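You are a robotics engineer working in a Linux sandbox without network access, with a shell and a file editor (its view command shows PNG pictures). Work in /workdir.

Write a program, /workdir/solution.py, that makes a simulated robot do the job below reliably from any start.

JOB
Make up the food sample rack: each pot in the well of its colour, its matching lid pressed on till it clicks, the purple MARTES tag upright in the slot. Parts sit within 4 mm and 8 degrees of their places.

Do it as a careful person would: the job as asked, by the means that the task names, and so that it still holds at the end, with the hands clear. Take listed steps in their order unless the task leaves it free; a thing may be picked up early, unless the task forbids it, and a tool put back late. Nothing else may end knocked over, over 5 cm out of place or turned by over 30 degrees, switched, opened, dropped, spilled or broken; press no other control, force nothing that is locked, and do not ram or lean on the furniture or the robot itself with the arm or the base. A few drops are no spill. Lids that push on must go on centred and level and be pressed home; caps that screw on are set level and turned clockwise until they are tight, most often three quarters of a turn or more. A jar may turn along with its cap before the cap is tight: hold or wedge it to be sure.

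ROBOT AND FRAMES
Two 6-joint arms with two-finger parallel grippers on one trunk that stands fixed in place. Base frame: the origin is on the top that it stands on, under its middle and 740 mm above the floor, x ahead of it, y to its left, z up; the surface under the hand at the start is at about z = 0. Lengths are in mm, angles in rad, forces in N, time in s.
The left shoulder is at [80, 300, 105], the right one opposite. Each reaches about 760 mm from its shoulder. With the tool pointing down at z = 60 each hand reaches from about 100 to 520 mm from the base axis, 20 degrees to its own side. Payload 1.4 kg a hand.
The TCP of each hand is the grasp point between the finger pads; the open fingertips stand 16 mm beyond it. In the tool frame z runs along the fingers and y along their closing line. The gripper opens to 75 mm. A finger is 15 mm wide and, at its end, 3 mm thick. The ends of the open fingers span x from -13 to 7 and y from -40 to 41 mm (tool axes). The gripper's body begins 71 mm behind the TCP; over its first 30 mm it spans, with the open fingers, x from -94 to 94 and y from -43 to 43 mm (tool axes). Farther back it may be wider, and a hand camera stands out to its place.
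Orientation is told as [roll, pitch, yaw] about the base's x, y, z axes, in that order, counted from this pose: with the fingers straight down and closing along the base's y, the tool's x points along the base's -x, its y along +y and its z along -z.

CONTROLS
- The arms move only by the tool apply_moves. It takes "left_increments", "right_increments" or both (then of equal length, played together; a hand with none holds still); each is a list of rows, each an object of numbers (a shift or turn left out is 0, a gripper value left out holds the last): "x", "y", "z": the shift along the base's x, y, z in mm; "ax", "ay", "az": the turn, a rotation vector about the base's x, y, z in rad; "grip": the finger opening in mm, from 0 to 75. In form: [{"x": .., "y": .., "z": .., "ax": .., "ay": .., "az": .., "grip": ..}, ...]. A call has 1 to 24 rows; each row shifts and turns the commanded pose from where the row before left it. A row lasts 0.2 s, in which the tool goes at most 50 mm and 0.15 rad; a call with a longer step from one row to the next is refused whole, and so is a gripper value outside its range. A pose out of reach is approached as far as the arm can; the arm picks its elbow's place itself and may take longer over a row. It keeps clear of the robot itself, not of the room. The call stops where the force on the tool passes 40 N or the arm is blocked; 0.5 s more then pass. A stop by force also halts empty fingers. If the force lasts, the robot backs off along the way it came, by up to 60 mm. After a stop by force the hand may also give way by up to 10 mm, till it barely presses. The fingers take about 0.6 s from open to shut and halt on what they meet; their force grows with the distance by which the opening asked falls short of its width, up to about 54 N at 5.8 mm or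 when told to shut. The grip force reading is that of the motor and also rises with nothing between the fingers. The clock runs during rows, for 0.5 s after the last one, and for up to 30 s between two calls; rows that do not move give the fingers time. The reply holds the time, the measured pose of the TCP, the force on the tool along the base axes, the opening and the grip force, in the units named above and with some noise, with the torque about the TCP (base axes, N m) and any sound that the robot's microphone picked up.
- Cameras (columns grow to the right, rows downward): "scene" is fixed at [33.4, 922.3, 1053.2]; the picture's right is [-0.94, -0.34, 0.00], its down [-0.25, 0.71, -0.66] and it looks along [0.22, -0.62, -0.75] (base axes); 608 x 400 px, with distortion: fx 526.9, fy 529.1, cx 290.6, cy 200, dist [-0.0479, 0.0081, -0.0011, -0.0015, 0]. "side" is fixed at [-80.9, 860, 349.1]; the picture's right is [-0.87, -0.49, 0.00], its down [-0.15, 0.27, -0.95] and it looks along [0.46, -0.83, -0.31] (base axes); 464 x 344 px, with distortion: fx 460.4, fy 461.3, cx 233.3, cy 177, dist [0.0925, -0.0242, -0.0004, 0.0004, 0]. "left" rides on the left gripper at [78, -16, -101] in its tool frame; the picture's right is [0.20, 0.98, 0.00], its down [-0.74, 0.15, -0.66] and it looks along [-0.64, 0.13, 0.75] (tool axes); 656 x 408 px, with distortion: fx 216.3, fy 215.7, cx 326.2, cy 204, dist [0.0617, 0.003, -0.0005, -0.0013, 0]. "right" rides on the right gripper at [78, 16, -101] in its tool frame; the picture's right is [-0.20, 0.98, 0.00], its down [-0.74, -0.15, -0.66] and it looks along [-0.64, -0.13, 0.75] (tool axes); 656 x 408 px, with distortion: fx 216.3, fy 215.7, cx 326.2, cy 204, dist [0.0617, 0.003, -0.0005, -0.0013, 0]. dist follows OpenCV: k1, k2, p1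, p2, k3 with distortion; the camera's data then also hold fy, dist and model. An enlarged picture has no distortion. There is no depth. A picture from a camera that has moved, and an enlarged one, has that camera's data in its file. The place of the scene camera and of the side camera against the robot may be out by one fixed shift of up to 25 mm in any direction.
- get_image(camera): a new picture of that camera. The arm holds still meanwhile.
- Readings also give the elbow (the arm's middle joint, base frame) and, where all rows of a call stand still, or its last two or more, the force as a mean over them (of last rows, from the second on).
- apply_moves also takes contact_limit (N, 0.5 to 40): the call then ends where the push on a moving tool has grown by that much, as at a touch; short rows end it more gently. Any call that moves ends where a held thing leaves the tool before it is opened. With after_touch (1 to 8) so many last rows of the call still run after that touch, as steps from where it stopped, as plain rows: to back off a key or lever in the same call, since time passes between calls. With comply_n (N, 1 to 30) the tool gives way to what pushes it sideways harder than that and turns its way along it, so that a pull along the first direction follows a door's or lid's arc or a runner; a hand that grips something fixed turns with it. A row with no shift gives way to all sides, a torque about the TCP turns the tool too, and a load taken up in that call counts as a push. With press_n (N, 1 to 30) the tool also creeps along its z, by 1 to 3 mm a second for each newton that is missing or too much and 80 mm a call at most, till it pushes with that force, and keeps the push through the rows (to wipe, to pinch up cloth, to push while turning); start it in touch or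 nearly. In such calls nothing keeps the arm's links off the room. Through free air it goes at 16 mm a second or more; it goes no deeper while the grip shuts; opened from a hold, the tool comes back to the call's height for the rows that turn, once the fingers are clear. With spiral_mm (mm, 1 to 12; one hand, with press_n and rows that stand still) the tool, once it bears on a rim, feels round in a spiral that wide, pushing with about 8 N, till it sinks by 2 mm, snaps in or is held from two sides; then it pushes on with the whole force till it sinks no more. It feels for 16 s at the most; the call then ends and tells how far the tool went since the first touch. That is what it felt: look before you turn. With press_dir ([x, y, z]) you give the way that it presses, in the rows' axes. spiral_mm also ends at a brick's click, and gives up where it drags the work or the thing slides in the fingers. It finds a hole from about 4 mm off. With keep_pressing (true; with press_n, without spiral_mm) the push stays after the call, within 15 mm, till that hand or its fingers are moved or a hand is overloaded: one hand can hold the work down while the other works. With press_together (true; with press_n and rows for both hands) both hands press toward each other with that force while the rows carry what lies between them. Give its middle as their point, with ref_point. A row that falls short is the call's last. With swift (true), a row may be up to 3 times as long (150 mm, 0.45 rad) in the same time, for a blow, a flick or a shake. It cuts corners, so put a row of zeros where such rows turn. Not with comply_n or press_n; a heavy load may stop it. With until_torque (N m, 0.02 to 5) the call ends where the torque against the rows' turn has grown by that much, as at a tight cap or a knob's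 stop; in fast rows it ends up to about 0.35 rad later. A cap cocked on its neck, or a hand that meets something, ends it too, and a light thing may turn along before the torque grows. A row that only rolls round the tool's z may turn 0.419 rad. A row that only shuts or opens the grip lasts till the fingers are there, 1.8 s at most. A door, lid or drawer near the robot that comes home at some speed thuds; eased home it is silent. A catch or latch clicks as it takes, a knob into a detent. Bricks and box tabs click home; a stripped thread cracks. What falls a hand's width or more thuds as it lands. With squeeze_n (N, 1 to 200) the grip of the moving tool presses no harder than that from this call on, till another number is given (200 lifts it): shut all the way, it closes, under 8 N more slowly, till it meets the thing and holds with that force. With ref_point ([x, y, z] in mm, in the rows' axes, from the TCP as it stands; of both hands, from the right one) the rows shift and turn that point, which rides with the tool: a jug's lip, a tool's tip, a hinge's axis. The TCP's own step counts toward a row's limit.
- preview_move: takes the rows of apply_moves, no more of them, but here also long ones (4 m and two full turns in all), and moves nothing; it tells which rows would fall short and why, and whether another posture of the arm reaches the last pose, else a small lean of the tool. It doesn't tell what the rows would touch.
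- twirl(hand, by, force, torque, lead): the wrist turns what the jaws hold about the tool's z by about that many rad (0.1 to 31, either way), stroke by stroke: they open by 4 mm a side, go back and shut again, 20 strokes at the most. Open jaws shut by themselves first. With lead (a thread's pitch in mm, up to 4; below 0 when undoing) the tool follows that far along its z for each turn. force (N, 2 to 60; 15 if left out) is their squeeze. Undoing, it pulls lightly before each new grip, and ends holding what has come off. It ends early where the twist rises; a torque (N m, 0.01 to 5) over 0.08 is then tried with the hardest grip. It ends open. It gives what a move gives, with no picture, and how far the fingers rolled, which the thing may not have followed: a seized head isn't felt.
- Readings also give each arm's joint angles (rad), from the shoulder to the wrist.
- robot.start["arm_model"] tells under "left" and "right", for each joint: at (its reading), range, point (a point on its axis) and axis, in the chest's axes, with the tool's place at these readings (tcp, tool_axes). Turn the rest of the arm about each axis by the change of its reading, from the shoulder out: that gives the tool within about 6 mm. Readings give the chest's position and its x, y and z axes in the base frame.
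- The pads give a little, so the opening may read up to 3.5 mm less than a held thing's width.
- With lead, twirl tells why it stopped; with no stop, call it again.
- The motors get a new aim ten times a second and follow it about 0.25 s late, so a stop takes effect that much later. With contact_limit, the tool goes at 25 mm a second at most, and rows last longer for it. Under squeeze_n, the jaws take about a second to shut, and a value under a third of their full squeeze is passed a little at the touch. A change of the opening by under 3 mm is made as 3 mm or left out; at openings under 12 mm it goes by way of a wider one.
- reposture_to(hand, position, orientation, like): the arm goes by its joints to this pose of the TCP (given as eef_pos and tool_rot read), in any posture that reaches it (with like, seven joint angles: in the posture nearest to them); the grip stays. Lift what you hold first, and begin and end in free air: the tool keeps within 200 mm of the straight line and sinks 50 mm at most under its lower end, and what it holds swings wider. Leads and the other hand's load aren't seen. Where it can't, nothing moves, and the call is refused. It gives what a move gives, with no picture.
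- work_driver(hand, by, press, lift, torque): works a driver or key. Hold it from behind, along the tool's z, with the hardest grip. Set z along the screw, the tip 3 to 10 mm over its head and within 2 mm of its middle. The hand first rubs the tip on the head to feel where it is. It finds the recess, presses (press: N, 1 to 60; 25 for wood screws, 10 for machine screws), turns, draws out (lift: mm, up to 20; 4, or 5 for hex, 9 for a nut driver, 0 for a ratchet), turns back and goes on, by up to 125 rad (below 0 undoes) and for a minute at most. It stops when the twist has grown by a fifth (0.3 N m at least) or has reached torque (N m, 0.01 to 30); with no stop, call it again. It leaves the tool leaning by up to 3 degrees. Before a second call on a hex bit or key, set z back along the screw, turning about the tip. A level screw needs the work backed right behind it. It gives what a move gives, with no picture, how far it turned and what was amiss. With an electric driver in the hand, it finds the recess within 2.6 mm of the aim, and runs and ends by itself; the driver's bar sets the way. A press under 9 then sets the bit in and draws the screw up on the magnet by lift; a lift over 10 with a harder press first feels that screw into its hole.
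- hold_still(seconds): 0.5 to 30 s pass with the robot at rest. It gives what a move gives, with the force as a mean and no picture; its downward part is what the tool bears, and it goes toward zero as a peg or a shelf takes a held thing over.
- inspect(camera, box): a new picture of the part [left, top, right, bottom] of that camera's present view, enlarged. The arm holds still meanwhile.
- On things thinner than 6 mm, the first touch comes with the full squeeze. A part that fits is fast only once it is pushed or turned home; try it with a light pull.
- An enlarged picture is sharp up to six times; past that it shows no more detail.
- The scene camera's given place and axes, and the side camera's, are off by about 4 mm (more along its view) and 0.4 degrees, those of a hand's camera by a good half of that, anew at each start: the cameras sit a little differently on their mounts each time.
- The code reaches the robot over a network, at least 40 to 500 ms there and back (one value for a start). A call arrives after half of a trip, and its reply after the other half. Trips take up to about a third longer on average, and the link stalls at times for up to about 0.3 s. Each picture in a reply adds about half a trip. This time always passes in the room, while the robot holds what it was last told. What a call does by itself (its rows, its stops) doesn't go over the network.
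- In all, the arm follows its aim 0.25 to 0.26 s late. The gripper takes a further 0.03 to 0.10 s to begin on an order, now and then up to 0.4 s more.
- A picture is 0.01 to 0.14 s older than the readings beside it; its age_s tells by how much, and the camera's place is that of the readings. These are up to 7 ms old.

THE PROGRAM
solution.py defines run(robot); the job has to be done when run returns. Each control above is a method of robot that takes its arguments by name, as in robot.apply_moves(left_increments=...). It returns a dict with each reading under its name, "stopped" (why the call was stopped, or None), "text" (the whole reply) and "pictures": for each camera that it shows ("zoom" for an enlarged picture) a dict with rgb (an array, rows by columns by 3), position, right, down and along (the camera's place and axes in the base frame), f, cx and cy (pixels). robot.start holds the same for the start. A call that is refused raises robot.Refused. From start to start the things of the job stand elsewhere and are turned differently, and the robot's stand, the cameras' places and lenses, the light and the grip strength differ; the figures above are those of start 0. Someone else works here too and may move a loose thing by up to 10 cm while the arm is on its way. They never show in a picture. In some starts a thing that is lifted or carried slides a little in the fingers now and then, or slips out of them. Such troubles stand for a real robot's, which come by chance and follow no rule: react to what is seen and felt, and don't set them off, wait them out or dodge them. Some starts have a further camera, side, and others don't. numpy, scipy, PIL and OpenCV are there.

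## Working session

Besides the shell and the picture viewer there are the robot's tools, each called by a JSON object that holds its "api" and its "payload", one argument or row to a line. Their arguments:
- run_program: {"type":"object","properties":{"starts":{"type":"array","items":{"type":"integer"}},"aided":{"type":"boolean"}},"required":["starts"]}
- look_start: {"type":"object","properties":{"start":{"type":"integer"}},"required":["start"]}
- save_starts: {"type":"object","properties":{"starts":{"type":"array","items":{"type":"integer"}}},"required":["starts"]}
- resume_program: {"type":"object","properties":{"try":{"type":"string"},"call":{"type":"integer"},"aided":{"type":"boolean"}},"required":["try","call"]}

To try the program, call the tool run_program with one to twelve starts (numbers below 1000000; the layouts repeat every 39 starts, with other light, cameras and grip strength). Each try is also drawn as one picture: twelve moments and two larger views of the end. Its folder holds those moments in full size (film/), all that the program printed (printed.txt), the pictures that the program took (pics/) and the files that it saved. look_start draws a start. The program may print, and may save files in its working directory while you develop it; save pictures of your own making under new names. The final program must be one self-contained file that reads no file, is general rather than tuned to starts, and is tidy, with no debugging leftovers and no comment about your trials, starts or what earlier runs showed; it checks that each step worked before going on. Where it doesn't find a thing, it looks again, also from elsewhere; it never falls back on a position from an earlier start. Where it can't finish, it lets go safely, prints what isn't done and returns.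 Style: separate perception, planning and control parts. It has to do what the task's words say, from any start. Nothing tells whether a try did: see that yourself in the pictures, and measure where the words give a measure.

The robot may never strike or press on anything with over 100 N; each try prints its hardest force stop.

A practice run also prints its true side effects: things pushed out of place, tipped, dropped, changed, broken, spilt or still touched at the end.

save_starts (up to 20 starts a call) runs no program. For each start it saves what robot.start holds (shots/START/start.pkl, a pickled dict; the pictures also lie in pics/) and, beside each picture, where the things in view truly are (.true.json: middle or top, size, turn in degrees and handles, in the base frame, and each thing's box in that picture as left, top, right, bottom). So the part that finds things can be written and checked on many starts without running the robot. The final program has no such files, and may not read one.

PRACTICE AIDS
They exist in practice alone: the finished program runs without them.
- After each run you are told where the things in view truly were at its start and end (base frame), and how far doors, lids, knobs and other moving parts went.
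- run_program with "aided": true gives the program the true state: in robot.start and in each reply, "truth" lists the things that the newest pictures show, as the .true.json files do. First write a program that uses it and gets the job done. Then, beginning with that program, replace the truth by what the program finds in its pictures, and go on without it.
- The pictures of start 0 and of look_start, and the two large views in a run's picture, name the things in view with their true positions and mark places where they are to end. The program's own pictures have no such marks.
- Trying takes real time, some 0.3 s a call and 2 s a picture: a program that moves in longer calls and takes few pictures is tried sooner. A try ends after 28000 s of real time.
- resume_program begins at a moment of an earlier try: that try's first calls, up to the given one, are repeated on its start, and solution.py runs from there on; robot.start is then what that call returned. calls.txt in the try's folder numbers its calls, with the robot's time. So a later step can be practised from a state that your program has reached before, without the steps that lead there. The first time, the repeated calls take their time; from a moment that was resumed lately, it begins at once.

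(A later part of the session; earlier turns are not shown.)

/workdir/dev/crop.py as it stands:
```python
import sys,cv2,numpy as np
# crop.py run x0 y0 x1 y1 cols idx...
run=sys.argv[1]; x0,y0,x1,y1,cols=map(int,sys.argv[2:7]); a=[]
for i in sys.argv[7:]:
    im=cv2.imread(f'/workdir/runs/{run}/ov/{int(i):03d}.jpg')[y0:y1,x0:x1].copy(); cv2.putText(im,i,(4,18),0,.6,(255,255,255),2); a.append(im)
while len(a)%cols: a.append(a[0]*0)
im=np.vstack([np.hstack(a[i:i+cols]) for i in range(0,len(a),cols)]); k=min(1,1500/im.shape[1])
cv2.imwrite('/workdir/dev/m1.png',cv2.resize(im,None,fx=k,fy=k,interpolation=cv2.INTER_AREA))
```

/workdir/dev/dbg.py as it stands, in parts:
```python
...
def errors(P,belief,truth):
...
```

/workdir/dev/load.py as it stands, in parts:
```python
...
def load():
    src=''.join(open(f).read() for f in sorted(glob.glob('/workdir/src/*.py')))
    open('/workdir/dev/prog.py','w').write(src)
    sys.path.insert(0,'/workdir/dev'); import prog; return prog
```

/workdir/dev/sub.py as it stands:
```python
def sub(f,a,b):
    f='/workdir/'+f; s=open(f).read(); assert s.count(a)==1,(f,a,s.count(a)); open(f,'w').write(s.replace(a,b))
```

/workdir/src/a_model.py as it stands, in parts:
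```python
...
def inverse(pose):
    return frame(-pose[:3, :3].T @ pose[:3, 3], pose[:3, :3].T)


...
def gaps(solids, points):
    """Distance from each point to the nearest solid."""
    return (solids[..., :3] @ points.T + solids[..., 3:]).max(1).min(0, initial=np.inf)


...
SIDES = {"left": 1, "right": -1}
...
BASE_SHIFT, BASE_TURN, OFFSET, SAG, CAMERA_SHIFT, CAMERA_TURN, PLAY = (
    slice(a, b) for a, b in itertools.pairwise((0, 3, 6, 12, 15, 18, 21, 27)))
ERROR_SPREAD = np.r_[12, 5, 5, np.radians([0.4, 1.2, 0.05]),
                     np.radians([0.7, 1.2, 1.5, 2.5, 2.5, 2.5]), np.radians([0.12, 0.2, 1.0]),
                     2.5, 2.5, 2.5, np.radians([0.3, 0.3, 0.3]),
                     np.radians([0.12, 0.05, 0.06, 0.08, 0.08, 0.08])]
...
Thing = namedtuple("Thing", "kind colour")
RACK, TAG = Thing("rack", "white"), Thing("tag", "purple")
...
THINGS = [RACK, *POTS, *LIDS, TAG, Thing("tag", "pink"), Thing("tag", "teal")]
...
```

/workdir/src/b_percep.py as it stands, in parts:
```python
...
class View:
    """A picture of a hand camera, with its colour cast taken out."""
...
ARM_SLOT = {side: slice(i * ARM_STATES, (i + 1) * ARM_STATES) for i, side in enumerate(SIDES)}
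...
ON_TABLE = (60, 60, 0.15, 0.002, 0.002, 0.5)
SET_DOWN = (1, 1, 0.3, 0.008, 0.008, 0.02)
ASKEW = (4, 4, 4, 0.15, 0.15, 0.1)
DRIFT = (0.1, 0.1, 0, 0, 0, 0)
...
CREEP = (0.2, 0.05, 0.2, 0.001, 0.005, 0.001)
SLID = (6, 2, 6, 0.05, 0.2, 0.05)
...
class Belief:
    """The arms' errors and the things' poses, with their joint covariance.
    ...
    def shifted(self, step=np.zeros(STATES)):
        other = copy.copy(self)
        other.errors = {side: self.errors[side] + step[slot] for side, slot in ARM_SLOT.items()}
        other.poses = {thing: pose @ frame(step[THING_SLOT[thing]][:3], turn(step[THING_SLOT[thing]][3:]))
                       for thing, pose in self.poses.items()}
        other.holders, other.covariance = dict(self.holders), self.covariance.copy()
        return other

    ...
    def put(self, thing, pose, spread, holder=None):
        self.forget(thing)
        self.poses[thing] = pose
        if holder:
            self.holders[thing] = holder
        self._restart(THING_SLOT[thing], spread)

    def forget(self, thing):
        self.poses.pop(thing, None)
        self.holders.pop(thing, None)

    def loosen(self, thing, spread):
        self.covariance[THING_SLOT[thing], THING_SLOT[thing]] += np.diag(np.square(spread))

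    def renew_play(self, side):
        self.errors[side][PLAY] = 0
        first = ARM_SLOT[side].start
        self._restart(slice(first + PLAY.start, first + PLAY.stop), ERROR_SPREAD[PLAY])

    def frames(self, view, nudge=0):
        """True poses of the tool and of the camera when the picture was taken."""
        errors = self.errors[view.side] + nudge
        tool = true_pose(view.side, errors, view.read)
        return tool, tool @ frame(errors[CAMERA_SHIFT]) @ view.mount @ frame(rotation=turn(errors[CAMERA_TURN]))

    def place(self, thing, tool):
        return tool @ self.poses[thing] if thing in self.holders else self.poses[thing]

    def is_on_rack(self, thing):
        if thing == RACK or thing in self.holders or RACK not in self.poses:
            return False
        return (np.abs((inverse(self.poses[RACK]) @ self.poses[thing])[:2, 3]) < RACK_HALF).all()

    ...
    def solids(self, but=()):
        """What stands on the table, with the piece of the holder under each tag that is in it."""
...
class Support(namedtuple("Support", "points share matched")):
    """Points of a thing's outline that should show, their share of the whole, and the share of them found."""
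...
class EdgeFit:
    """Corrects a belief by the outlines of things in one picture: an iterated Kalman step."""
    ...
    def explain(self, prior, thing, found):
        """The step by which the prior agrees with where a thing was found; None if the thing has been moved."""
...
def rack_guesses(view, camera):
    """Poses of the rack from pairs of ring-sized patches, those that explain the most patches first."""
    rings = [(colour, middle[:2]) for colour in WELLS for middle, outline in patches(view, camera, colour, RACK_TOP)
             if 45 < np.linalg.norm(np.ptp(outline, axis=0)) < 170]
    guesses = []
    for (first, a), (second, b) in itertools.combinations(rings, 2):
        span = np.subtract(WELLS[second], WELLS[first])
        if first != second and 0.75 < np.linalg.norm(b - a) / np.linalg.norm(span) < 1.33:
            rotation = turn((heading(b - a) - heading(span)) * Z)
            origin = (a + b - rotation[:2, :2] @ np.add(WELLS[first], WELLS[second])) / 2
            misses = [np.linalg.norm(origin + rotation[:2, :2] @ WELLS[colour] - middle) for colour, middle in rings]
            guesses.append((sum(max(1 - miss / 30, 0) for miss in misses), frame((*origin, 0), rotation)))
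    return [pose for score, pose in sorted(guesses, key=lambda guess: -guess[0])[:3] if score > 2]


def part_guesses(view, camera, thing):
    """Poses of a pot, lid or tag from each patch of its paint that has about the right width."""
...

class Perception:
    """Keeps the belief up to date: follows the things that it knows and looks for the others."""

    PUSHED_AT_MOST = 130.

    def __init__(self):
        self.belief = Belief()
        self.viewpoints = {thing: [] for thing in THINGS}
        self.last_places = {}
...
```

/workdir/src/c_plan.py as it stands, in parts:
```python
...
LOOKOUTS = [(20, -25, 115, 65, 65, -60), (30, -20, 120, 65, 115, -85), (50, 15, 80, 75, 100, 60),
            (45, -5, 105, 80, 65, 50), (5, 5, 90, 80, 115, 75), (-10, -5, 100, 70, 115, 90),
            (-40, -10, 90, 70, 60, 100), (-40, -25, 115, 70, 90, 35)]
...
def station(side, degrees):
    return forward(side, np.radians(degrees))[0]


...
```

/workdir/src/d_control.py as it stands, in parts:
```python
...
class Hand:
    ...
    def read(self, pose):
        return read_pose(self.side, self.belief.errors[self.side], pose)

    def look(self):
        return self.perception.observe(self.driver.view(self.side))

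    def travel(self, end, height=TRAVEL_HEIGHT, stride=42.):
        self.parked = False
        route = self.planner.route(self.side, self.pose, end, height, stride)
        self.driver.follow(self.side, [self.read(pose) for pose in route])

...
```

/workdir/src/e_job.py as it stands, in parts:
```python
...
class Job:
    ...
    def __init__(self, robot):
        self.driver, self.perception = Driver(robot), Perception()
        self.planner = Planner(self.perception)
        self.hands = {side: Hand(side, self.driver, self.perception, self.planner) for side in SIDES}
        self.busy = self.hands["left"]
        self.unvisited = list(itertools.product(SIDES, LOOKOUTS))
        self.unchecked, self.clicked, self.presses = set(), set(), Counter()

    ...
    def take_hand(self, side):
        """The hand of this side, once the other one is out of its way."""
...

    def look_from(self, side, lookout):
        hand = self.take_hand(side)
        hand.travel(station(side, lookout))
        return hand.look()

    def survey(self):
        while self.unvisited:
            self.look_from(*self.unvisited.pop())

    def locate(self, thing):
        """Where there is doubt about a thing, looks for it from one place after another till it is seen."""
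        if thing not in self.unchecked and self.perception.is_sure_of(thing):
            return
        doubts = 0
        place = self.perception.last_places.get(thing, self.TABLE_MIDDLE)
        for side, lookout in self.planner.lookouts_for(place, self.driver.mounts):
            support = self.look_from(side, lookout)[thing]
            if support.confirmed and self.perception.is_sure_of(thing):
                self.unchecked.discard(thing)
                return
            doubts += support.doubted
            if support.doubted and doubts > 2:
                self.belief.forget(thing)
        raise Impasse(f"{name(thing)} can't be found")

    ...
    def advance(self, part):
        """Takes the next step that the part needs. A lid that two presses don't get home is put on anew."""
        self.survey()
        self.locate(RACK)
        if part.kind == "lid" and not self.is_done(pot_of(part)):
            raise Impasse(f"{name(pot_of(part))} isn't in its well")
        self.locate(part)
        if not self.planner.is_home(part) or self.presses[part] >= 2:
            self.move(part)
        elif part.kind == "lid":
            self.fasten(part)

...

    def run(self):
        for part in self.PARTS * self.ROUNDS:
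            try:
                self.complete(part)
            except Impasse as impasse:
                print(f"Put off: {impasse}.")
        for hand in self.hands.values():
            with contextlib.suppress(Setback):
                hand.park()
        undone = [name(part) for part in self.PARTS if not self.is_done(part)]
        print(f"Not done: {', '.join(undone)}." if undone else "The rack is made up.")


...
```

View /workdir/dev/m1.png

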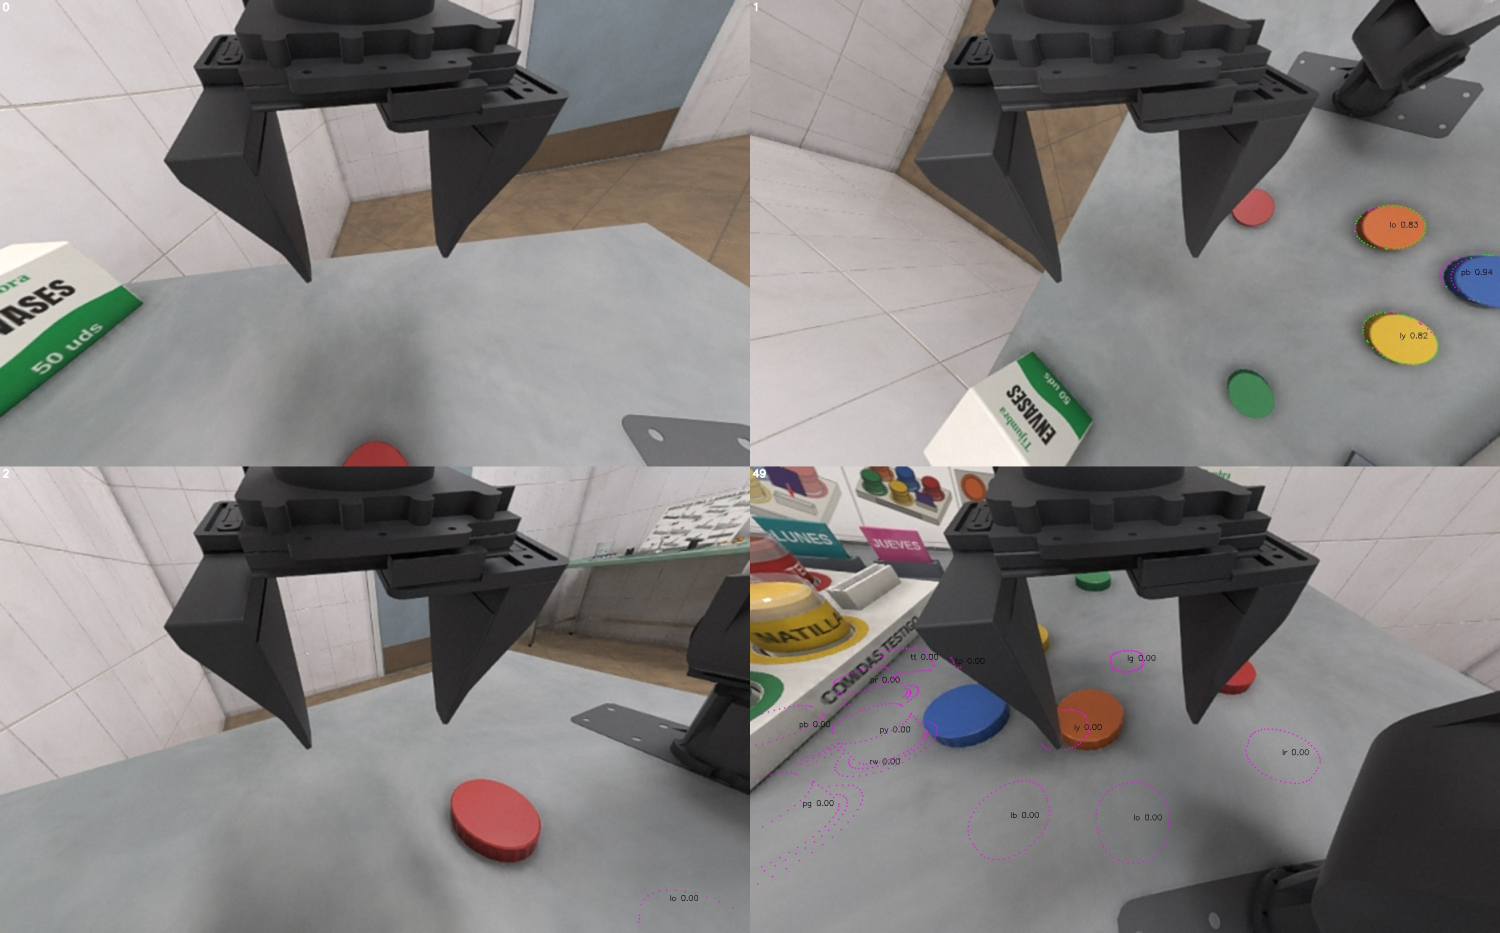

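```bash
cd /workdir && python3 dev/crop.py 014_start10 356 150 956 600 3 87 89 91 92 94 95; grep -E "^ v(8[6-9]|9[0-9]) " runs/014_start10/log.txt | cut -c1-100; grep -E "^ v.*lye" runs/014_start10/log.txt | head -5 | cut -c1-120
```

```text
 v86 r rwh:92 pbl:83 pre:75 pgr:100 pye:85 lbl:94 lre:100 lgr:100 tpu:100 tpi:97  play [-1  8  8  3 
 v87 r lye:10!  play [0 0 0 0 0 0]
 v88 r lye:76 tpu:30!  play [0 4 9 1 0 0]
 v89 r lye:52!  play [0 0 0 0 0 0]
 v90 r lye:70 tpu:33!  play [ 2  3  7 -1 -2  0]
 v91 r lye:68  play [ 0  4  9 -3  0  0]
 v92 r lye:44!  play [0 0 0 0 0 0]
 v93 r lye:59  play [-3  5 11 -2  1  0]
 v94 r lye:86  play [-4  4  8 -3  2  0]
 v95 r lye:54!  play [0 0 0 0 0 0]
 v96 r lye:92  play [-4  6 13 -1  2  0]
 v97 r lye:94  play [-4  4  7 -2  3  0]
 v98 r lye:83  play [-6  8 19  2  3 -1]
 v99 r lye:67  play [ 1 11 23  2 -1  0]
 v1 r pre:80 lor:80 lbl:86 lye:85  play [ 0  0 -1 -1  1 -1]
 v2 r lye:3!  play [0 0 0 0 0 0]
 v3 r lbl:0! lye:0!  play [0 0 0 0 0 0]
 v4 r lre:88 lye:0!  play [0 1 1 0 0 0]
 v5 r pre:0! lor:0! lbl:75 lre:85 lgr:88 lye:96 tpi:77  play [14  3  3  4 -7  0]
```

View /workdir/dev/m1.png

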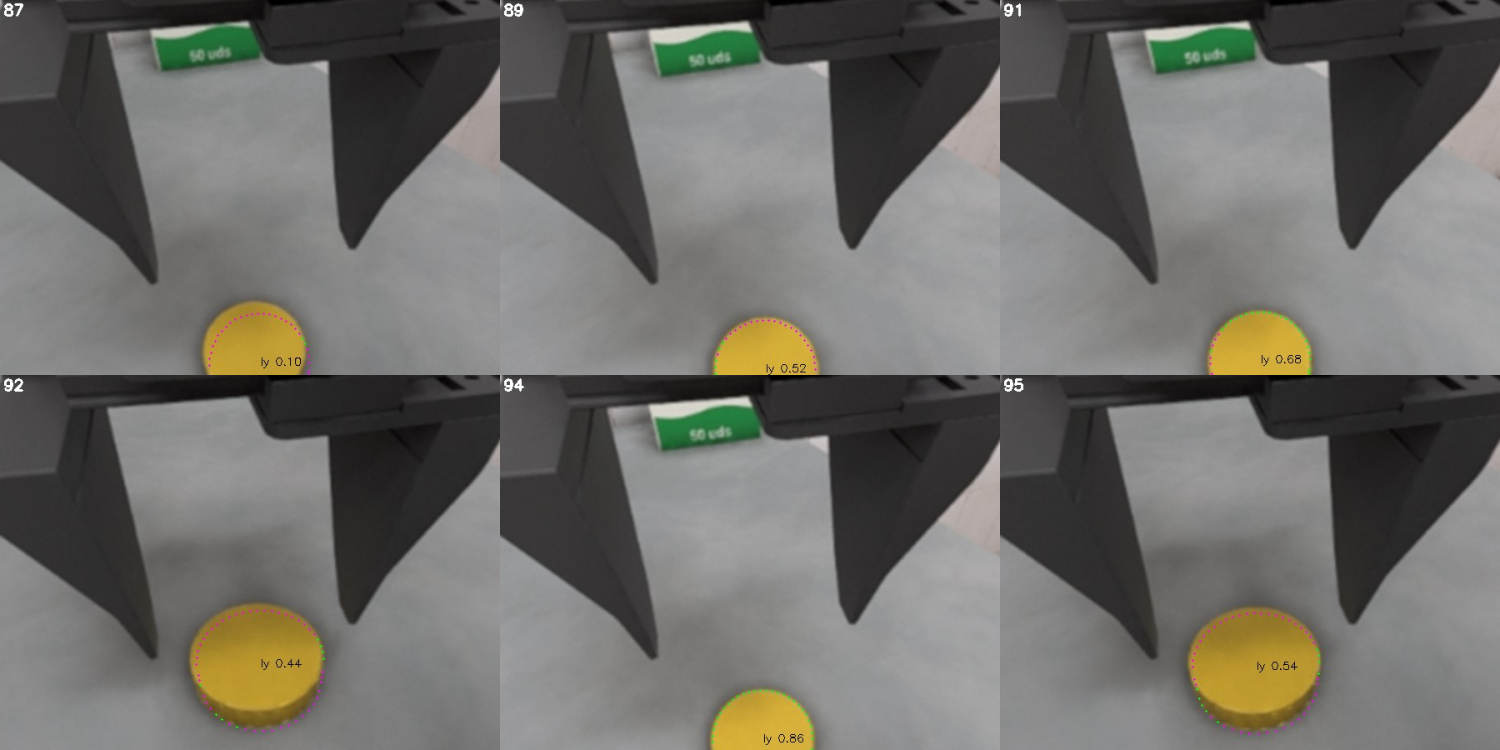

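```bash
cd /workdir/dev && cat load.py && python3 - <<'E'
from sub import sub
f='src/b_percep.py'
s=open('/workdir/'+f).read()
i=s.index('class Perception:')
s=s[:i]+'''def quality(supports):
    shares = [support.matched for support in supports.values() if support.in_view]
    return np.mean(shares) if shares else 1.


class Perception:
    """Keeps the belief up to date: follows the things that it knows and looks for the others."""

    PUSHED_AT_MOST = 130.

    def __init__(self):
        self.belief = Belief()
        self.viewpoints = {thing: [] for thing in THINGS}
        self.last_places = {}

    def is_sure_of(self, thing):
        """Whether the thing has been seen from two places, as a drawing of it wouldn't be."""
        places = self.viewpoints[thing]
        return thing in self.belief.poses and len(places) > 1 and np.linalg.norm(np.ptp(places, axis=0)) > 40

    def lose(self, part, tool):
        """Notes that a part has left the tool, and is somewhere under it."""
        self.last_places[part] = self.belief.place(part, tool)[:3, 3] * [1, 1, 0]
        self.belief.forget(part)

    def survey(self, views):
        """Takes in many pictures; first those that show the rack, which tells the arms' errors best."""
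        def rack_score(view):
            return max([score for score, _ in rack_guesses(view, self.belief.frames(view)[1])], default=0)
        for view in sorted(views, key=rack_score, reverse=True):
            self.observe(view)

    def observe(self, view):
        """Takes in a picture, and tells the support that each known thing has in it."""
        prior = self.belief
        prior.renew_play(view.side)
        for thing in prior.poses:
            prior.loosen(thing, CREEP if thing in prior.holders else DRIFT)
        fit = EdgeFit(view, prior)
        self.belief, supports = self._follow(fit, prior)
        if quality(supports) < 0.7:
            prior.loosen_arm(view.side)
            looser, looser_supports = self._follow(fit, prior)
            if quality(looser_supports) > quality(supports) + 0.15:
                self.belief, supports = looser, looser_supports
        for thing in THINGS[1:]:
            if supports[thing].doubted and not self.is_sure_of(thing):
                self.belief.forget(thing)
        for thing in THINGS:
            held = thing in self.belief.holders
            if thing in self.belief.poses and supports[thing].in_view and supports[thing].matched < 0.7:
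                if held or self.belief.is_on_rack(thing):
                    self._refit(fit, thing, supports, SLID if held else ASKEW)
            if not (held or supports[thing].confirmed):
                self._detect(fit, thing, supports)
        tool, camera = self.belief.frames(view)
        for thing in THINGS:
            if supports[thing].confirmed:
                self.viewpoints[thing].append(camera[:3, 3])
                self.last_places[thing] = self.belief.place(thing, tool)[:3, 3]
        return supports

    @staticmethod
    def _follow(fit, prior):
        """Fits the known things, and again without those that don't match."""
        things = [thing for thing in prior.poses if prior.holders.get(thing, fit.view.side) == fit.view.side]
        supports = dict.fromkeys(THINGS, Support(0, 0, 0))
        while True:
            belief, latest = fit.run(prior, things)
            supports.update(latest)
            if not any(support.doubted for support in latest.values()):
                return belief, supports
            things = [thing for thing in things if latest[thing].confirmed]

    def _refit(self, fit, thing, supports, spread):
        trial = self.belief.shifted()
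        trial.loosen(thing, spread)
        trial, support = fit.run(trial, [thing])
        if support[thing].convincing and support[thing].matched > supports[thing].matched + 0.15:
            self.belief, supports[thing] = trial, support[thing]

    def _best_guess(self, fit, thing, supports):
        camera = self.belief.frames(fit.view)[1]
        if thing == RACK:
            guesses = [pose for _, pose in rack_guesses(fit.view, camera)]
        else:
            guesses = part_guesses(fit.view, camera, thing)
        taken = self.belief.solids(but=[other for other in THINGS if not supports[other].confirmed])
        best = None, Support(0, 0, 0)
        for guess in guesses:
            if thing.kind in ("pot", "lid") and gaps(taken, guess[None, :3, 3] + 5 * Z)[0] < 5:
                continue
            trial = self.belief.shifted()
            trial.put(thing, guess, ON_TABLE)
            trial, support = fit.run(trial, [thing])
            plausible = self.belief.surprise(trial, fit.view.side) < (40 if thing == RACK else 15)
            if plausible and support[thing].convincing and support[thing].matched > best[1].matched:
                best = trial, support[thing]
        return best

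    def _detect(self, fit, thing, supports):
        found, support = self._best_guess(fit, thing, supports)
        if found is None:
            return
        sure = self.is_sure_of(thing)
        step = fit.explain(self.belief, thing, found) if sure or thing == RACK and RACK in self.belief.poses else None
        if step is not None:
            same, same_support = fit.run(self.belief, [thing], step)
            if same_support[thing].matched > support.matched - 0.1:
                self.belief, supports[thing] = same, same_support[thing]
                return
        nearby = np.linalg.norm(found.poses[thing][:3, 3] - self.last_places.get(thing, np.inf)) < self.PUSHED_AT_MOST
        if sure and not (nearby and (supports[thing].in_view or support.matched > 0.85)):
            return
        if not sure:
            self.viewpoints[thing] = []
        supports[thing] = support
        if thing != RACK:
            self.belief.put(thing, found.poses[thing], SIGHTED)
            return
        for part in filter(self.belief.is_on_rack, self.belief.poses):
            found.put(part, found.poses[RACK] @ inverse(self.belief.poses[RACK]) @ found.poses[part], SET_DOWN)
        self.belief = found
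'''
open('/workdir/'+f,'w').write(s)
sub(f,'''    """Poses of the rack from pairs of ring-sized patches, those that explain the most patches first."""''','''    """Poses of the rack from pairs of ring-sized patches, each after the count of patches that it explains."""''')
sub(f,'return [pose for score, pose in sorted(guesses, key=lambda guess: -guess[0])[:3] if score > 2]','return [guess for guess in sorted(guesses, key=lambda guess: -guess[0])[:3] if guess[0] > 2]')
sub(f,'SET_DOWN = (','SIGHTED = (6, 6, 0.15, 0.002, 0.002, 0.1)\nSET_DOWN = (')
sub(f,'''    def renew_play(self, side):''','''    def loosen_arm(self, side):
        spread = 0.3 * ERROR_SPREAD
        spread[CAMERA_SHIFT] = spread[CAMERA_TURN] = 0
        self.covariance[ARM_SLOT[side], ARM_SLOT[side]] += np.diag(spread ** 2)

    def surprise(self, other, side):
        """The squared distance of another belief's arm errors from these, in standard deviations."""
        change = other.errors[side] - self.errors[side]
        return change @ np.linalg.solve(self.covariance[ARM_SLOT[side], ARM_SLOT[side]], change)

    def renew_play(self, side):''')
f='src/e_job.py'
sub(f,'''    def look_from(self, side, lookout):
        hand = self.take_hand(side)
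        hand.travel(station(side, lookout))
        return hand.look()

    def survey(self):
        while self.unvisited:
            self.look_from(*self.unvisited.pop())
''','''    def view_from(self, side, lookout):
        self.take_hand(side).travel(station(side, lookout))
        return self.driver.view(side)

    def survey(self):
        views = []
        for side, lookout in itertools.product(("right", "left"), LOOKOUTS):
            with contextlib.suppress(Setback):
                views.append(self.view_from(side, lookout))
        self.perception.survey(views)
''')
sub(f,'support = self.look_from(side, lookout)[thing]','support = self.perception.observe(self.view_from(side, lookout))[thing]')
sub(f,'        self.unvisited = list(itertools.product(SIDES, LOOKOUTS))\n','')
sub(f,'        self.survey()\n        self.locate(RACK)','        self.locate(RACK)')
sub(f,'    def run(self):\n','    def run(self):\n        self.survey()\n')
E
cat > /workdir/dev/rp.py <<'E'
import sys,pickle,glob,json,time,os; sys.path.insert(0,'/workdir/dev')
os.environ['OMP_NUM_THREADS']=os.environ['OPENBLAS_NUM_THREADS']='1'
from load import load; P=load(); import numpy as np,cv2,dbg
np.set_printoptions(precision=1,suppress=True,linewidth=200)
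def get(run,i):
    d=pickle.load(open(f'/workdir/runs/{run}/ov/{i:03d}.pkl','rb'))
    v=P.View.__new__(P.View); v.__dict__.update(d['view']); v.rgb=v.rgb.astype(np.float32); v.hsv=cv2.cvtColor(cv2.GaussianBlur(v.rgb,(0,0),.7),cv2.COLOR_RGB2HSV)
    b=P.Belief(); e,p,h,c=d['belief']; b.errors=e; b.poses={P.Thing(*k):x for k,x in p.items()}; b.holders={P.Thing(*k):x for k,x in h.items()}; b.covariance=c
    return v,b
def line(s): return ' '.join(f"{t.kind[0]}{t.colour[:2]}:{x.matched*100:.0f}{'' if x.confirmed else '!'}" for t,x in s.items() if x.in_view)
def truth(st):
    T=[]
    for f in sorted(glob.glob(f'/workdir/shots/{st%39}/pics/*.true.json')):
        for t in json.load(open(f))['things']:
            if not any(t['centre']==u['centre'] and t['name']==u['name'] for u in T): T.append(t)
    return T
def perc(b):
    per=P.Perception(); per.belief=b
    for t,p in b.poses.items(): per.viewpoints[t]=[np.zeros(3),np.ones(3)*50]; per.last_places[t]=p[:3,3]
    return per
E
cat > /workdir/dev/t4.py <<'E'
from rp import *
verbose=len(sys.argv)>2
for d in sorted(sum([glob.glob('/workdir/runs/'+g) for g in sys.argv[1].split(',')],[])):
    run=os.path.basename(d); st=int(run.split('start')[1]); t0=time.time()
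    per=P.Perception(); obs=per.observe; bad=[]
    def o(v):
        s=obs(v); bad.extend(t for t in s if s[t].doubted)
        if verbose: print('  ',v.i,v.side,line(s))
        return s
    per.observe=o; V=[get(run,i)[0] for i in range(16)]
    for i,v in enumerate(V): v.i=i
    per.survey(V); E=dbg.errors(P,per.belief,truth(st))
    w=sorted(E,key=lambda t:-np.linalg.norm(E[t]))[:2]
    print(run,f'{time.time()-t0:.0f}s unsure',[t.kind[0]+t.colour[:2] for t in P.THINGS if not per.is_sure_of(t)],'doubts',len(bad),'worst',*[f'{t.kind[0]}{t.colour[:2]}{E[t]}' for t in w],flush=True)
E
cd /workdir/dev && python3 -c "from load import load; load()" && (python3 t4.py '012*,013*,014_start2*' > /tmp/a.txt & sleep 2; python3 t4.py '014_start1*,014_start9' > /tmp/b.txt; wait; cat /tmp/a.txt /tmp/b.txt)
```

```text
import sys,types,glob
def load():
    src=''.join(open(f).read() for f in sorted(glob.glob('/workdir/src/*.py')))
    open('/workdir/dev/prog.py','w').write(src)
    sys.path.insert(0,'/workdir/dev'); import prog; return prog
012_start1 4s unsure [] doubts 3 worst lbl[-93.9 -13.2  -0.5] lgr[ 3.4 -1.1 -1.1]
013_start2 3s unsure [] doubts 2 worst pbl[-2.8  1.3  0.4] lre[ 2.8  0.1 -1. ]
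013_start3 3s unsure [] doubts 2 worst pgr[1.8 2.6 0.5] pye[0.8 2.2 0.4]
013_start5 4s unsure ['por'] doubts 4 worst lbl[ 2.8 -0.4 -0.7] pbl[-1.1  2.4 -0.7]
013_start6 3s unsure [] doubts 2 worst lbl[ 3.3 -2.  -0.6] lre[ 0.9 -2.8 -0.7]
013_start7 4s unsure [] doubts 4 worst pgr[ 1.2  1.  -0.7] por[ 1.2  1.1 -0.3]
013_start8 3s unsure [] doubts 2 worst pgr[ 4.5  0.8 -0.3] por[3.8 2.1 0.2]
014_start20 3s unsure [] doubts 1 worst lye[-0.1 -5.6 -1.1] lbl[-2.8 -4.1 -1. ]
014_start22 3s unsure [] doubts 1 worst lbl[-2.  -0.7 -0.4] lye[-1.4 -1.4 -0.5]
014_start10 3s unsure [] doubts 4 worst lgr[ 4.4 -1.  -1.5] lbl[ 2.9 -2.1 -1.4]
014_start11 3s unsure [] doubts 2 worst pre[2.9 1.3 0.5] por[0.8 1.9 0.5]
014_start12 3s unsure [] doubts 0 worst lgr[ 2.  -0.4 -0.7] lbl[ 1.4 -1.5 -0.5]
014_start13 3s unsure [] doubts 2 worst tte[ 0.4 -5.7 -0.1] lre[ 3.8 -3.1 -1.1]
014_start15 3s unsure [] doubts 3 worst lgr[ 4.1 -1.3 -1.3] lye[ 2.2 -1.9 -1. ]
014_start16 3s unsure [] doubts 3 worst lor[-5.  -3.6 -0.4] pye[ 3.4 -1.9 -0.2]
014_start17 3s unsure [] doubts 7 worst pye[ 1.9  1.  -0.7] pre[ 1.1  1.7 -0.6]
014_start18 3s unsure [] doubts 0 worst lgr[-3.2 -3.3 -0.1] pgr[ 3.2 -2.7 -0.4]
014_start19 3s unsure ['lbl'] doubts 4 worst lgr[ 1.8 -3.6 -1.1] lbl[-1.5 -2.9 -0.3]
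014_start9 3s unsure ['tpu'] doubts 1 worst tpi[-2.2  3.5 -0.5] pbl[0.2 3.1 0.1]
```

```bash
cd /workdir && wc -l src/*.py && cat dev/mk.sh && cat src/a_model.py
```

```text
  332 src/a_model.py
  469 src/b_percep.py
  226 src/c_plan.py
  269 src/d_control.py
  136 src/e_job.py
 1432 total
#!/bin/bash
# mk.sh file... : solution = src + dev tail + given files
cd /workdir; cat src/*.py dev/tail.py "$@" > solution.py; python3 -c "import ast;ast.parse(open('solution.py').read())"
"""Makes up the food sample rack: pots into their wells, lids pressed on, the purple tag into the slot.

Models      the arms, the hands and the things of the job.
Perception  one filter for the places of the things and the errors of the arms, fed by colour edges
            in the pictures of the hand cameras.
Planning    which hand takes a thing, how it leans and turns, and the way that it goes.
Control     rows for the robot, and the skills made of them.

Lengths are in mm and angles in rad. A pose is a 4 x 4 matrix. "Read" poses are what the motors tell,
"true" poses are those in the map, whose z = 0 is the table.
"""
import contextlib
import copy
import itertools
from collections import Counter, namedtuple

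import cv2
import numpy as np
from scipy.spatial import ConvexHull
from scipy.spatial.transform import Rotation

# ======================================================================================================
# Geometry
# ======================================================================================================

X, Y, Z = np.eye(3)


def turn(vector):
    return cv2.Rodrigues(np.array(vector, float))[0]


def turn_vector(rotation):
    return Rotation.from_matrix(rotation).as_rotvec()


def frame(origin=(0, 0, 0), rotation=np.eye(3)):
    pose = np.eye(4)
    pose[:3, :3], pose[:3, 3] = rotation, origin
    return pose


def inverse(pose):
    return frame(-pose[:3, :3].T @ pose[:3, 3], pose[:3, :3].T)


def mapped(pose, points):
    return np.asarray(points) @ pose[:3, :3].T + pose[:3, 3]


def raised(pose, by):
    return frame(by * Z) @ pose


def is_near(pose, other, distance, angle):
    change = inverse(other) @ pose
    return np.linalg.norm(change[:3, 3]) < distance and np.linalg.norm(turn_vector(change[:3, :3])) < angle


def heading(vector):
    return np.arctan2(vector[1], vector[0])


def wrapped(angle):
    return (angle + np.pi) % (2 * np.pi) - np.pi


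def lean(pose):
    """Angle between a thing's own up and the vertical."""
    return np.arccos(np.clip(pose[2, 2], -1, 1))


def circle(angles):
    return np.c_[np.cos(angles), np.sin(angles), np.zeros(len(angles))]


def unit(vectors):
    return vectors / np.maximum(np.linalg.norm(vectors, axis=-1, keepdims=True), 1e-9)


# A solid is convex, and given by FACES planes (normal, offset) that are negative inside.
FACES = 14


def box(low, high):
    planes = np.r_[np.c_[np.eye(3), -np.array(high, float)], np.c_[-np.eye(3), low]]
    return np.resize(planes, (FACES, 4))


def cylinder(radius, bottom, top):
    sides = circle(np.linspace(0, 2 * np.pi, FACES - 2, endpoint=False))
    return np.r_[np.c_[sides, np.full(len(sides), -radius)], [[0, 0, 1, -top], [0, 0, -1, bottom]]]


def hull(points):
    return np.resize(np.unique(ConvexHull(points).equations.round(6), axis=0), (FACES, 4))


def gaps(solids, points):
    """Distance from each point to the nearest solid."""
    return (solids[..., :3] @ points.T + solids[..., 3:]).max(1).min(0, initial=np.inf)


def hidden(solids, points, eye, margin):
    """Which points have a solid, grown by the margin, between them and the eye."""
    at_point = solids[..., :3] @ points.T + solids[..., 3:] - margin
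    at_eye = solids[..., :3] @ eye[:, None] + solids[..., 3:] - margin
    crossing = at_point / np.where(at_point == at_eye, 1e-9, at_point - at_eye)
    enters = np.where(at_point > at_eye, crossing, 0).max(1).clip(0)
    leaves = np.where(at_point < at_eye, crossing, 1).min(1).clip(max=1)
    return (enters < leaves).any(0)


# ======================================================================================================
# Models: the robot
# ======================================================================================================

SIDES = {"left": 1, "right": -1}
FOOT = {side: np.array([60., 300. * sign, 0.]) for side, sign in SIDES.items()}
SHOULDER_OUT, SHOULDER_UP, UPPER_ARM, WRIST_LINK = 20., 105., 264., 74.
FOREARM = np.array([245., 0., 60.])
WRIST_TO_TCP = np.array([166.3, 0., -44.])
FLANGE_TO_TOOL = np.array([[0., 0., 1.], [0., 1., 0.], [-1., 0., 0.]])
TOOL_DOWN = np.diag([-1., 1., -1.])
JOINT_LOW = np.array([-2.583, -1.536, 0.035, -1.536, 0.035, -2.059])
JOINT_HIGH = np.array([3.019, 2.059, 3.054, 1.536, 3.107, 2.059])
ELBOW_BENT = 0.45
LINK_WEIGHTS = np.array([12.8, 9.8, 4.4, 8.8])
WIDE_OPEN, FINGERTIP = 75., 16.


def forward(side, joints):
    """The tool's pose at these joint angles, and the places of shoulder, elbow and the two wrist joints."""
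    sign = SIDES[side]
    rotation = turn(-sign * joints[0] * Z)
    chain = [FOOT[side] + rotation @ [SHOULDER_OUT, 0, SHOULDER_UP]]
    for angle, link in ((joints[1], UPPER_ARM * Z), (joints[2] - np.pi / 2, FOREARM), (joints[3], WRIST_LINK * X)):
        rotation = rotation @ turn(angle * Y)
        chain.append(chain[-1] + rotation @ link)
    rotation = rotation @ turn(sign * (joints[4] - np.pi / 2) * Z) @ turn(-sign * joints[5] * X)
    return frame(chain[-1] + rotation @ WRIST_TO_TCP, rotation @ FLANGE_TO_TOOL), np.array(chain)


def backward(side, tool):
    """Joint angles for the tool's pose; where it is too far, those of the arm stretched toward it."""
    sign = SIDES[side]
    flange = tool[:3, :3] @ FLANGE_TO_TOOL.T
    wrist = tool[:3, 3] - flange @ WRIST_TO_TCP - FOOT[side]
    azimuth = heading(wrist)
    flange = turn(-azimuth * Z) @ flange
    pitch, swing = np.arctan2(-flange[2, 0], flange[0, 0]), np.arcsin(np.clip(flange[1, 0], -1, 1))
    rolled = turn(-swing * Z) @ turn(-pitch * Y) @ flange
    out = np.hypot(*wrist[:2]) - SHOULDER_OUT - WRIST_LINK * np.cos(pitch)
    up = wrist[2] - SHOULDER_UP + WRIST_LINK * np.sin(pitch)
    span = np.hypot(out, up)
    bend = np.arccos(np.clip((UPPER_ARM ** 2 + span ** 2 - FOREARM @ FOREARM) / (2 * UPPER_ARM * span), -1, 1))
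    shoulder = np.arctan2(out, up) - bend
    slope = np.arctan2(UPPER_ARM * np.cos(shoulder) - up, out - UPPER_ARM * np.sin(shoulder))
    slope += np.arctan2(FOREARM[2], FOREARM[0])
    return np.array([-sign * azimuth, shoulder, slope - shoulder + np.pi / 2, pitch - slope,
                     np.pi / 2 + sign * swing, -sign * np.arctan2(rolled[2, 1], rolled[1, 1])])


def gravity_torques(side, joints):
    """What the arm's own weight puts on shoulder, elbow and wrist, in N m."""
    tool, chain = forward(side, joints)
    masses = np.r_[(chain[:-1] + chain[1:]) / 2, [chain[-1] + 60 * tool[:3, 2]]]
    outward = turn(-SIDES[side] * joints[0] * Z) @ X
    return np.array([LINK_WEIGHTS[i:] @ (masses[i:] - chain[i]) @ outward for i in range(3)]) / 1000


# What sets an arm's true pose off its readings. PLAY is the part that changes from move to move.
BASE_SHIFT, BASE_TURN, OFFSET, SAG, CAMERA_SHIFT, CAMERA_TURN, PLAY = (
    slice(a, b) for a, b in itertools.pairwise((0, 3, 6, 12, 15, 18, 21, 27)))
ERROR_SPREAD = np.r_[12, 5, 5, np.radians([0.4, 1.2, 0.05]),
                     np.radians([0.7, 1.2, 1.5, 2.5, 2.5, 2.5]), np.radians([0.12, 0.2, 1.0]),
                     2.5, 2.5, 2.5, np.radians([0.3, 0.3, 0.3]),
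                     np.radians([0.12, 0.05, 0.06, 0.08, 0.08, 0.08])]


def base_error(side, errors):
    return frame(FOOT[side] + errors[BASE_SHIFT], turn(errors[BASE_TURN])) @ frame(-FOOT[side])


def joint_errors(errors, torques):
    return errors[OFFSET] + errors[PLAY] + np.r_[0, errors[SAG] * torques, 0, 0]


def true_pose(side, errors, read):
    joints = backward(side, read)
    joints = joints + joint_errors(errors, gravity_torques(side, joints))
    return base_error(side, errors) @ forward(side, joints)[0]


def read_pose(side, errors, true):
    joints = backward(side, inverse(base_error(side, errors)) @ true)
    torques = gravity_torques(side, joints - errors[OFFSET])
    return forward(side, joints - joint_errors(errors, torques))[0]


def hand_balls(side, opening):
    """Centres and radii of balls that stand for the hand and its camera, in the tool's frame."""
    balls = [(-44, 0, z, 30) for z in (-100, -130, -160)]
    balls += [(-110, 0, -166, 32), (76, -16 * SIDES[side], -106, 22), (40, -8 * SIDES[side], -115, 12)]
    for sign, (height, thickness) in itertools.product(
            (-1, 1), ((0, 3), (8, 4), (16, 5), (25, 7), (35, 10), (50, 17), (70, 26), (87, 28))):
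        for x in np.linspace(7, -5 - 0.93 * height, 2 + height // 15):
            balls.append((x, sign * (opening / 2 + thickness), FINGERTIP - height, 0))
    return np.array(balls, float)


def hand_solids(opening):
    """What the hand hides from its camera, in the tool's frame."""
    corners = np.array([(7, 0, 16), (-5, 0, 16), (7, 3, 16), (-5, 3, 16),
                        (7, 0, -70), (7, 24, -70), (-85, 0, -70), (-85, 24, -70)]) + opening / 2 * Y
    return np.array([hull(corners), hull(corners * [1, -1, 1]), box((-94, -66, -200), (10, 66, -62))])


# The camera's pole and the arms' feet.
FIXTURES = np.array([cylinder(58, 0, 70), cylinder(36, 0, 600),
                     *(cylinder(42, 0, 140) @ frame(-foot) for foot in FOOT.values())])


# ======================================================================================================
# Models: the things. Each has its origin in the middle of its underside.
# ======================================================================================================

# Hue and its tolerance in degrees, least saturation, least brightness.
PAINT = {"red": (359, 11, .45, 40), "orange": (22, 10, .5, 40), "yellow": (46, 12, .45, 40),
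         "green": (135, 25, .25, 30), "blue": (220, 18, .33, 40),
         "purple": (265, 20, .35, 30), "pink": (325, 16, .35, 40), "teal": (185, 14, .35, 30)}
FOOD = {"red": (10, 12, .35, 40), "orange": (24, 10, .35, 40), "yellow": (45, 12, .3, 40),
        "green": (112, 28, .25, 30), "blue": (42, 24, .08, 45)}
WELLS = {"orange": (-80, 40), "blue": (0, 40), "red": (80, 40), "green": (-80, -40), "yellow": (0, -40)}
SLOT = (80, -40)

RACK_HALF, RACK_TOP, WELL_FLOOR, RING_INNER, RING_OUTER = (125, 83), 26., 8., 28., 36.
POT_RADIUS, POT_HEIGHT, FOOD_RADIUS, FOOD_TOP = 24.5, 58., 22.4, 51.8
LABEL_RADIUS, LABEL_BOTTOM, LABEL_TOP = 24.7, 19.6, 44.7
LID_RADIUS, LID_HEIGHT, LID_HOME = 27.8, 13.6, 47.
TAG_HALF, TAG_HEIGHT = (2., 27.5), 52.
HOLDER_FLOOR, SLOT_DEPTH, SLOT_MOUTH = 6., 18., 4.

Thing = namedtuple("Thing", "kind colour")
RACK, TAG = Thing("rack", "white"), Thing("tag", "purple")
POTS = [Thing("pot", colour) for colour in WELLS]
LIDS = [Thing("lid", colour) for colour in WELLS]
THINGS = [RACK, *POTS, *LIDS, TAG, Thing("tag", "pink"), Thing("tag", "teal")]


def pot_of(lid):
    return Thing("pot", lid.colour)


SOLIDS = {
    "rack": np.array([box((-RACK_HALF[0], -RACK_HALF[1], 0), (*RACK_HALF, RACK_TOP)),
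                      box((-33, -7, 0), (33, 7, SLOT_DEPTH)) @ inverse(frame((*SLOT, RACK_TOP)))]),
    "pot": np.array([cylinder(POT_RADIUS, 0, POT_HEIGHT)]),
    "lid": np.array([cylinder(LID_RADIUS, 0, LID_HEIGHT)]),
    "tag": np.array([box((-TAG_HALF[0], -TAG_HALF[1], 0), (*TAG_HALF, TAG_HEIGHT))])}
HOLDER_PIECE = np.array([box((-20, -43, -HOLDER_FLOOR), (20, 43, 0)), box((-7, -33, 0), (7, 33, SLOT_DEPTH))])


def edge(points, along, outward, paint):
    """Rows of an outline: a point, the edge's direction, a direction away from the paint, the paint."""
    return np.hstack([np.broadcast_to(part, (len(points), np.shape(part)[-1]))
                      for part in (points, along, outward, paint)])


AROUND = circle(np.linspace(0, 2 * np.pi, 48, endpoint=False))
TANGENTS = np.cross(Z, AROUND)


def flanks(radius, heights, eye, paint):
    """The two lines where a cylinder turns away from the eye."""
    spread = np.arccos(min(radius / np.hypot(*eye[:2]), 1))
    normals = circle(heading(eye) + np.array([-spread, spread])) if spread > 0.5 else []
    return [edge(radius * normal + np.outer(heights, Z), Z, normal, paint) for normal in normals]


def facing(radius, height, eye):
    return (unit(eye - radius * AROUND - height * Z) * AROUND).sum(1)


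def rack_outline(colour, eye):
    return [edge(radius * AROUND + (*well, RACK_TOP), TANGENTS, sign * AROUND, PAINT[name])
            for name, well in WELLS.items() for radius, sign in ((RING_OUTER, 1), (RING_INNER, -1))]


def pot_outline(colour, eye):
    parts = flanks(LABEL_RADIUS, np.linspace(LABEL_BOTTOM + 3, LABEL_TOP - 3, 6), eye, PAINT[colour])
    for height, outward in ((LABEL_BOTTOM, -Z), (LABEL_TOP, Z)):
        label = edge(LABEL_RADIUS * AROUND + height * Z, TANGENTS, outward, PAINT[colour])
        parts.append(label[facing(LABEL_RADIUS, height, eye) > 0.15])
    food = edge(FOOD_RADIUS * AROUND + FOOD_TOP * Z, TANGENTS, AROUND, FOOD[colour])
    return parts + [food[(facing(FOOD_RADIUS, FOOD_TOP, eye) < 0) & (eye[2] > FOOD_TOP)]]


def lid_rim(colour, eye, height, normal):
    rim = edge(LID_RADIUS * AROUND + height * Z, TANGENTS, unit(AROUND + normal), PAINT[colour])
    side = facing(LID_RADIUS, height, eye)
    return rim[side < -0.03 if (eye - height * Z) @ normal > 0 else side > 0.05]


def lid_outline(colour, eye):
    sides = flanks(LID_RADIUS, np.linspace(3, LID_HEIGHT - 3, 3), eye, PAINT[colour])
    return sides + [lid_rim(colour, eye, LID_HEIGHT, Z)]


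def skirt_outline(colour, eye):
    """A lid's lower rim, which doesn't show against the label of its pot."""
    return [lid_rim(colour, eye, 0, -Z)]


def tag_outline(colour, eye):
    half, middle, parts = np.array([*TAG_HALF, TAG_HEIGHT / 2]), TAG_HEIGHT / 2 * Z, []
    for along, first, second in ((Y, X, Z), (Z, X, Y)):
        steps = np.outer(np.linspace(-0.85, 0.85, 14), along * half)
        for a, b in itertools.product((first, -first), (second, -second)):
            corner = middle + (a + b) * half
            if ((eye - corner) @ a) * ((eye - corner) @ b) < 0:
                parts.append(edge(corner + steps, along, unit(a + b), PAINT[colour]))
    return parts


def slot_outline(colour, eye):
    """Where a standing tag goes out of sight in its slot."""
    mouth = np.outer(np.linspace(-0.85, 0.85, 14), TAG_HALF[1] * Y) + (np.sign(eye[0]) * SLOT_MOUTH, 0, SLOT_DEPTH)
    return [edge(mouth, Y, -Z, PAINT[colour])] if abs(eye[0]) > 0.6 * eye[2] else []


OUTLINES = {"rack": rack_outline, "pot": pot_outline, "lid": lid_outline, "tag": tag_outline}
```

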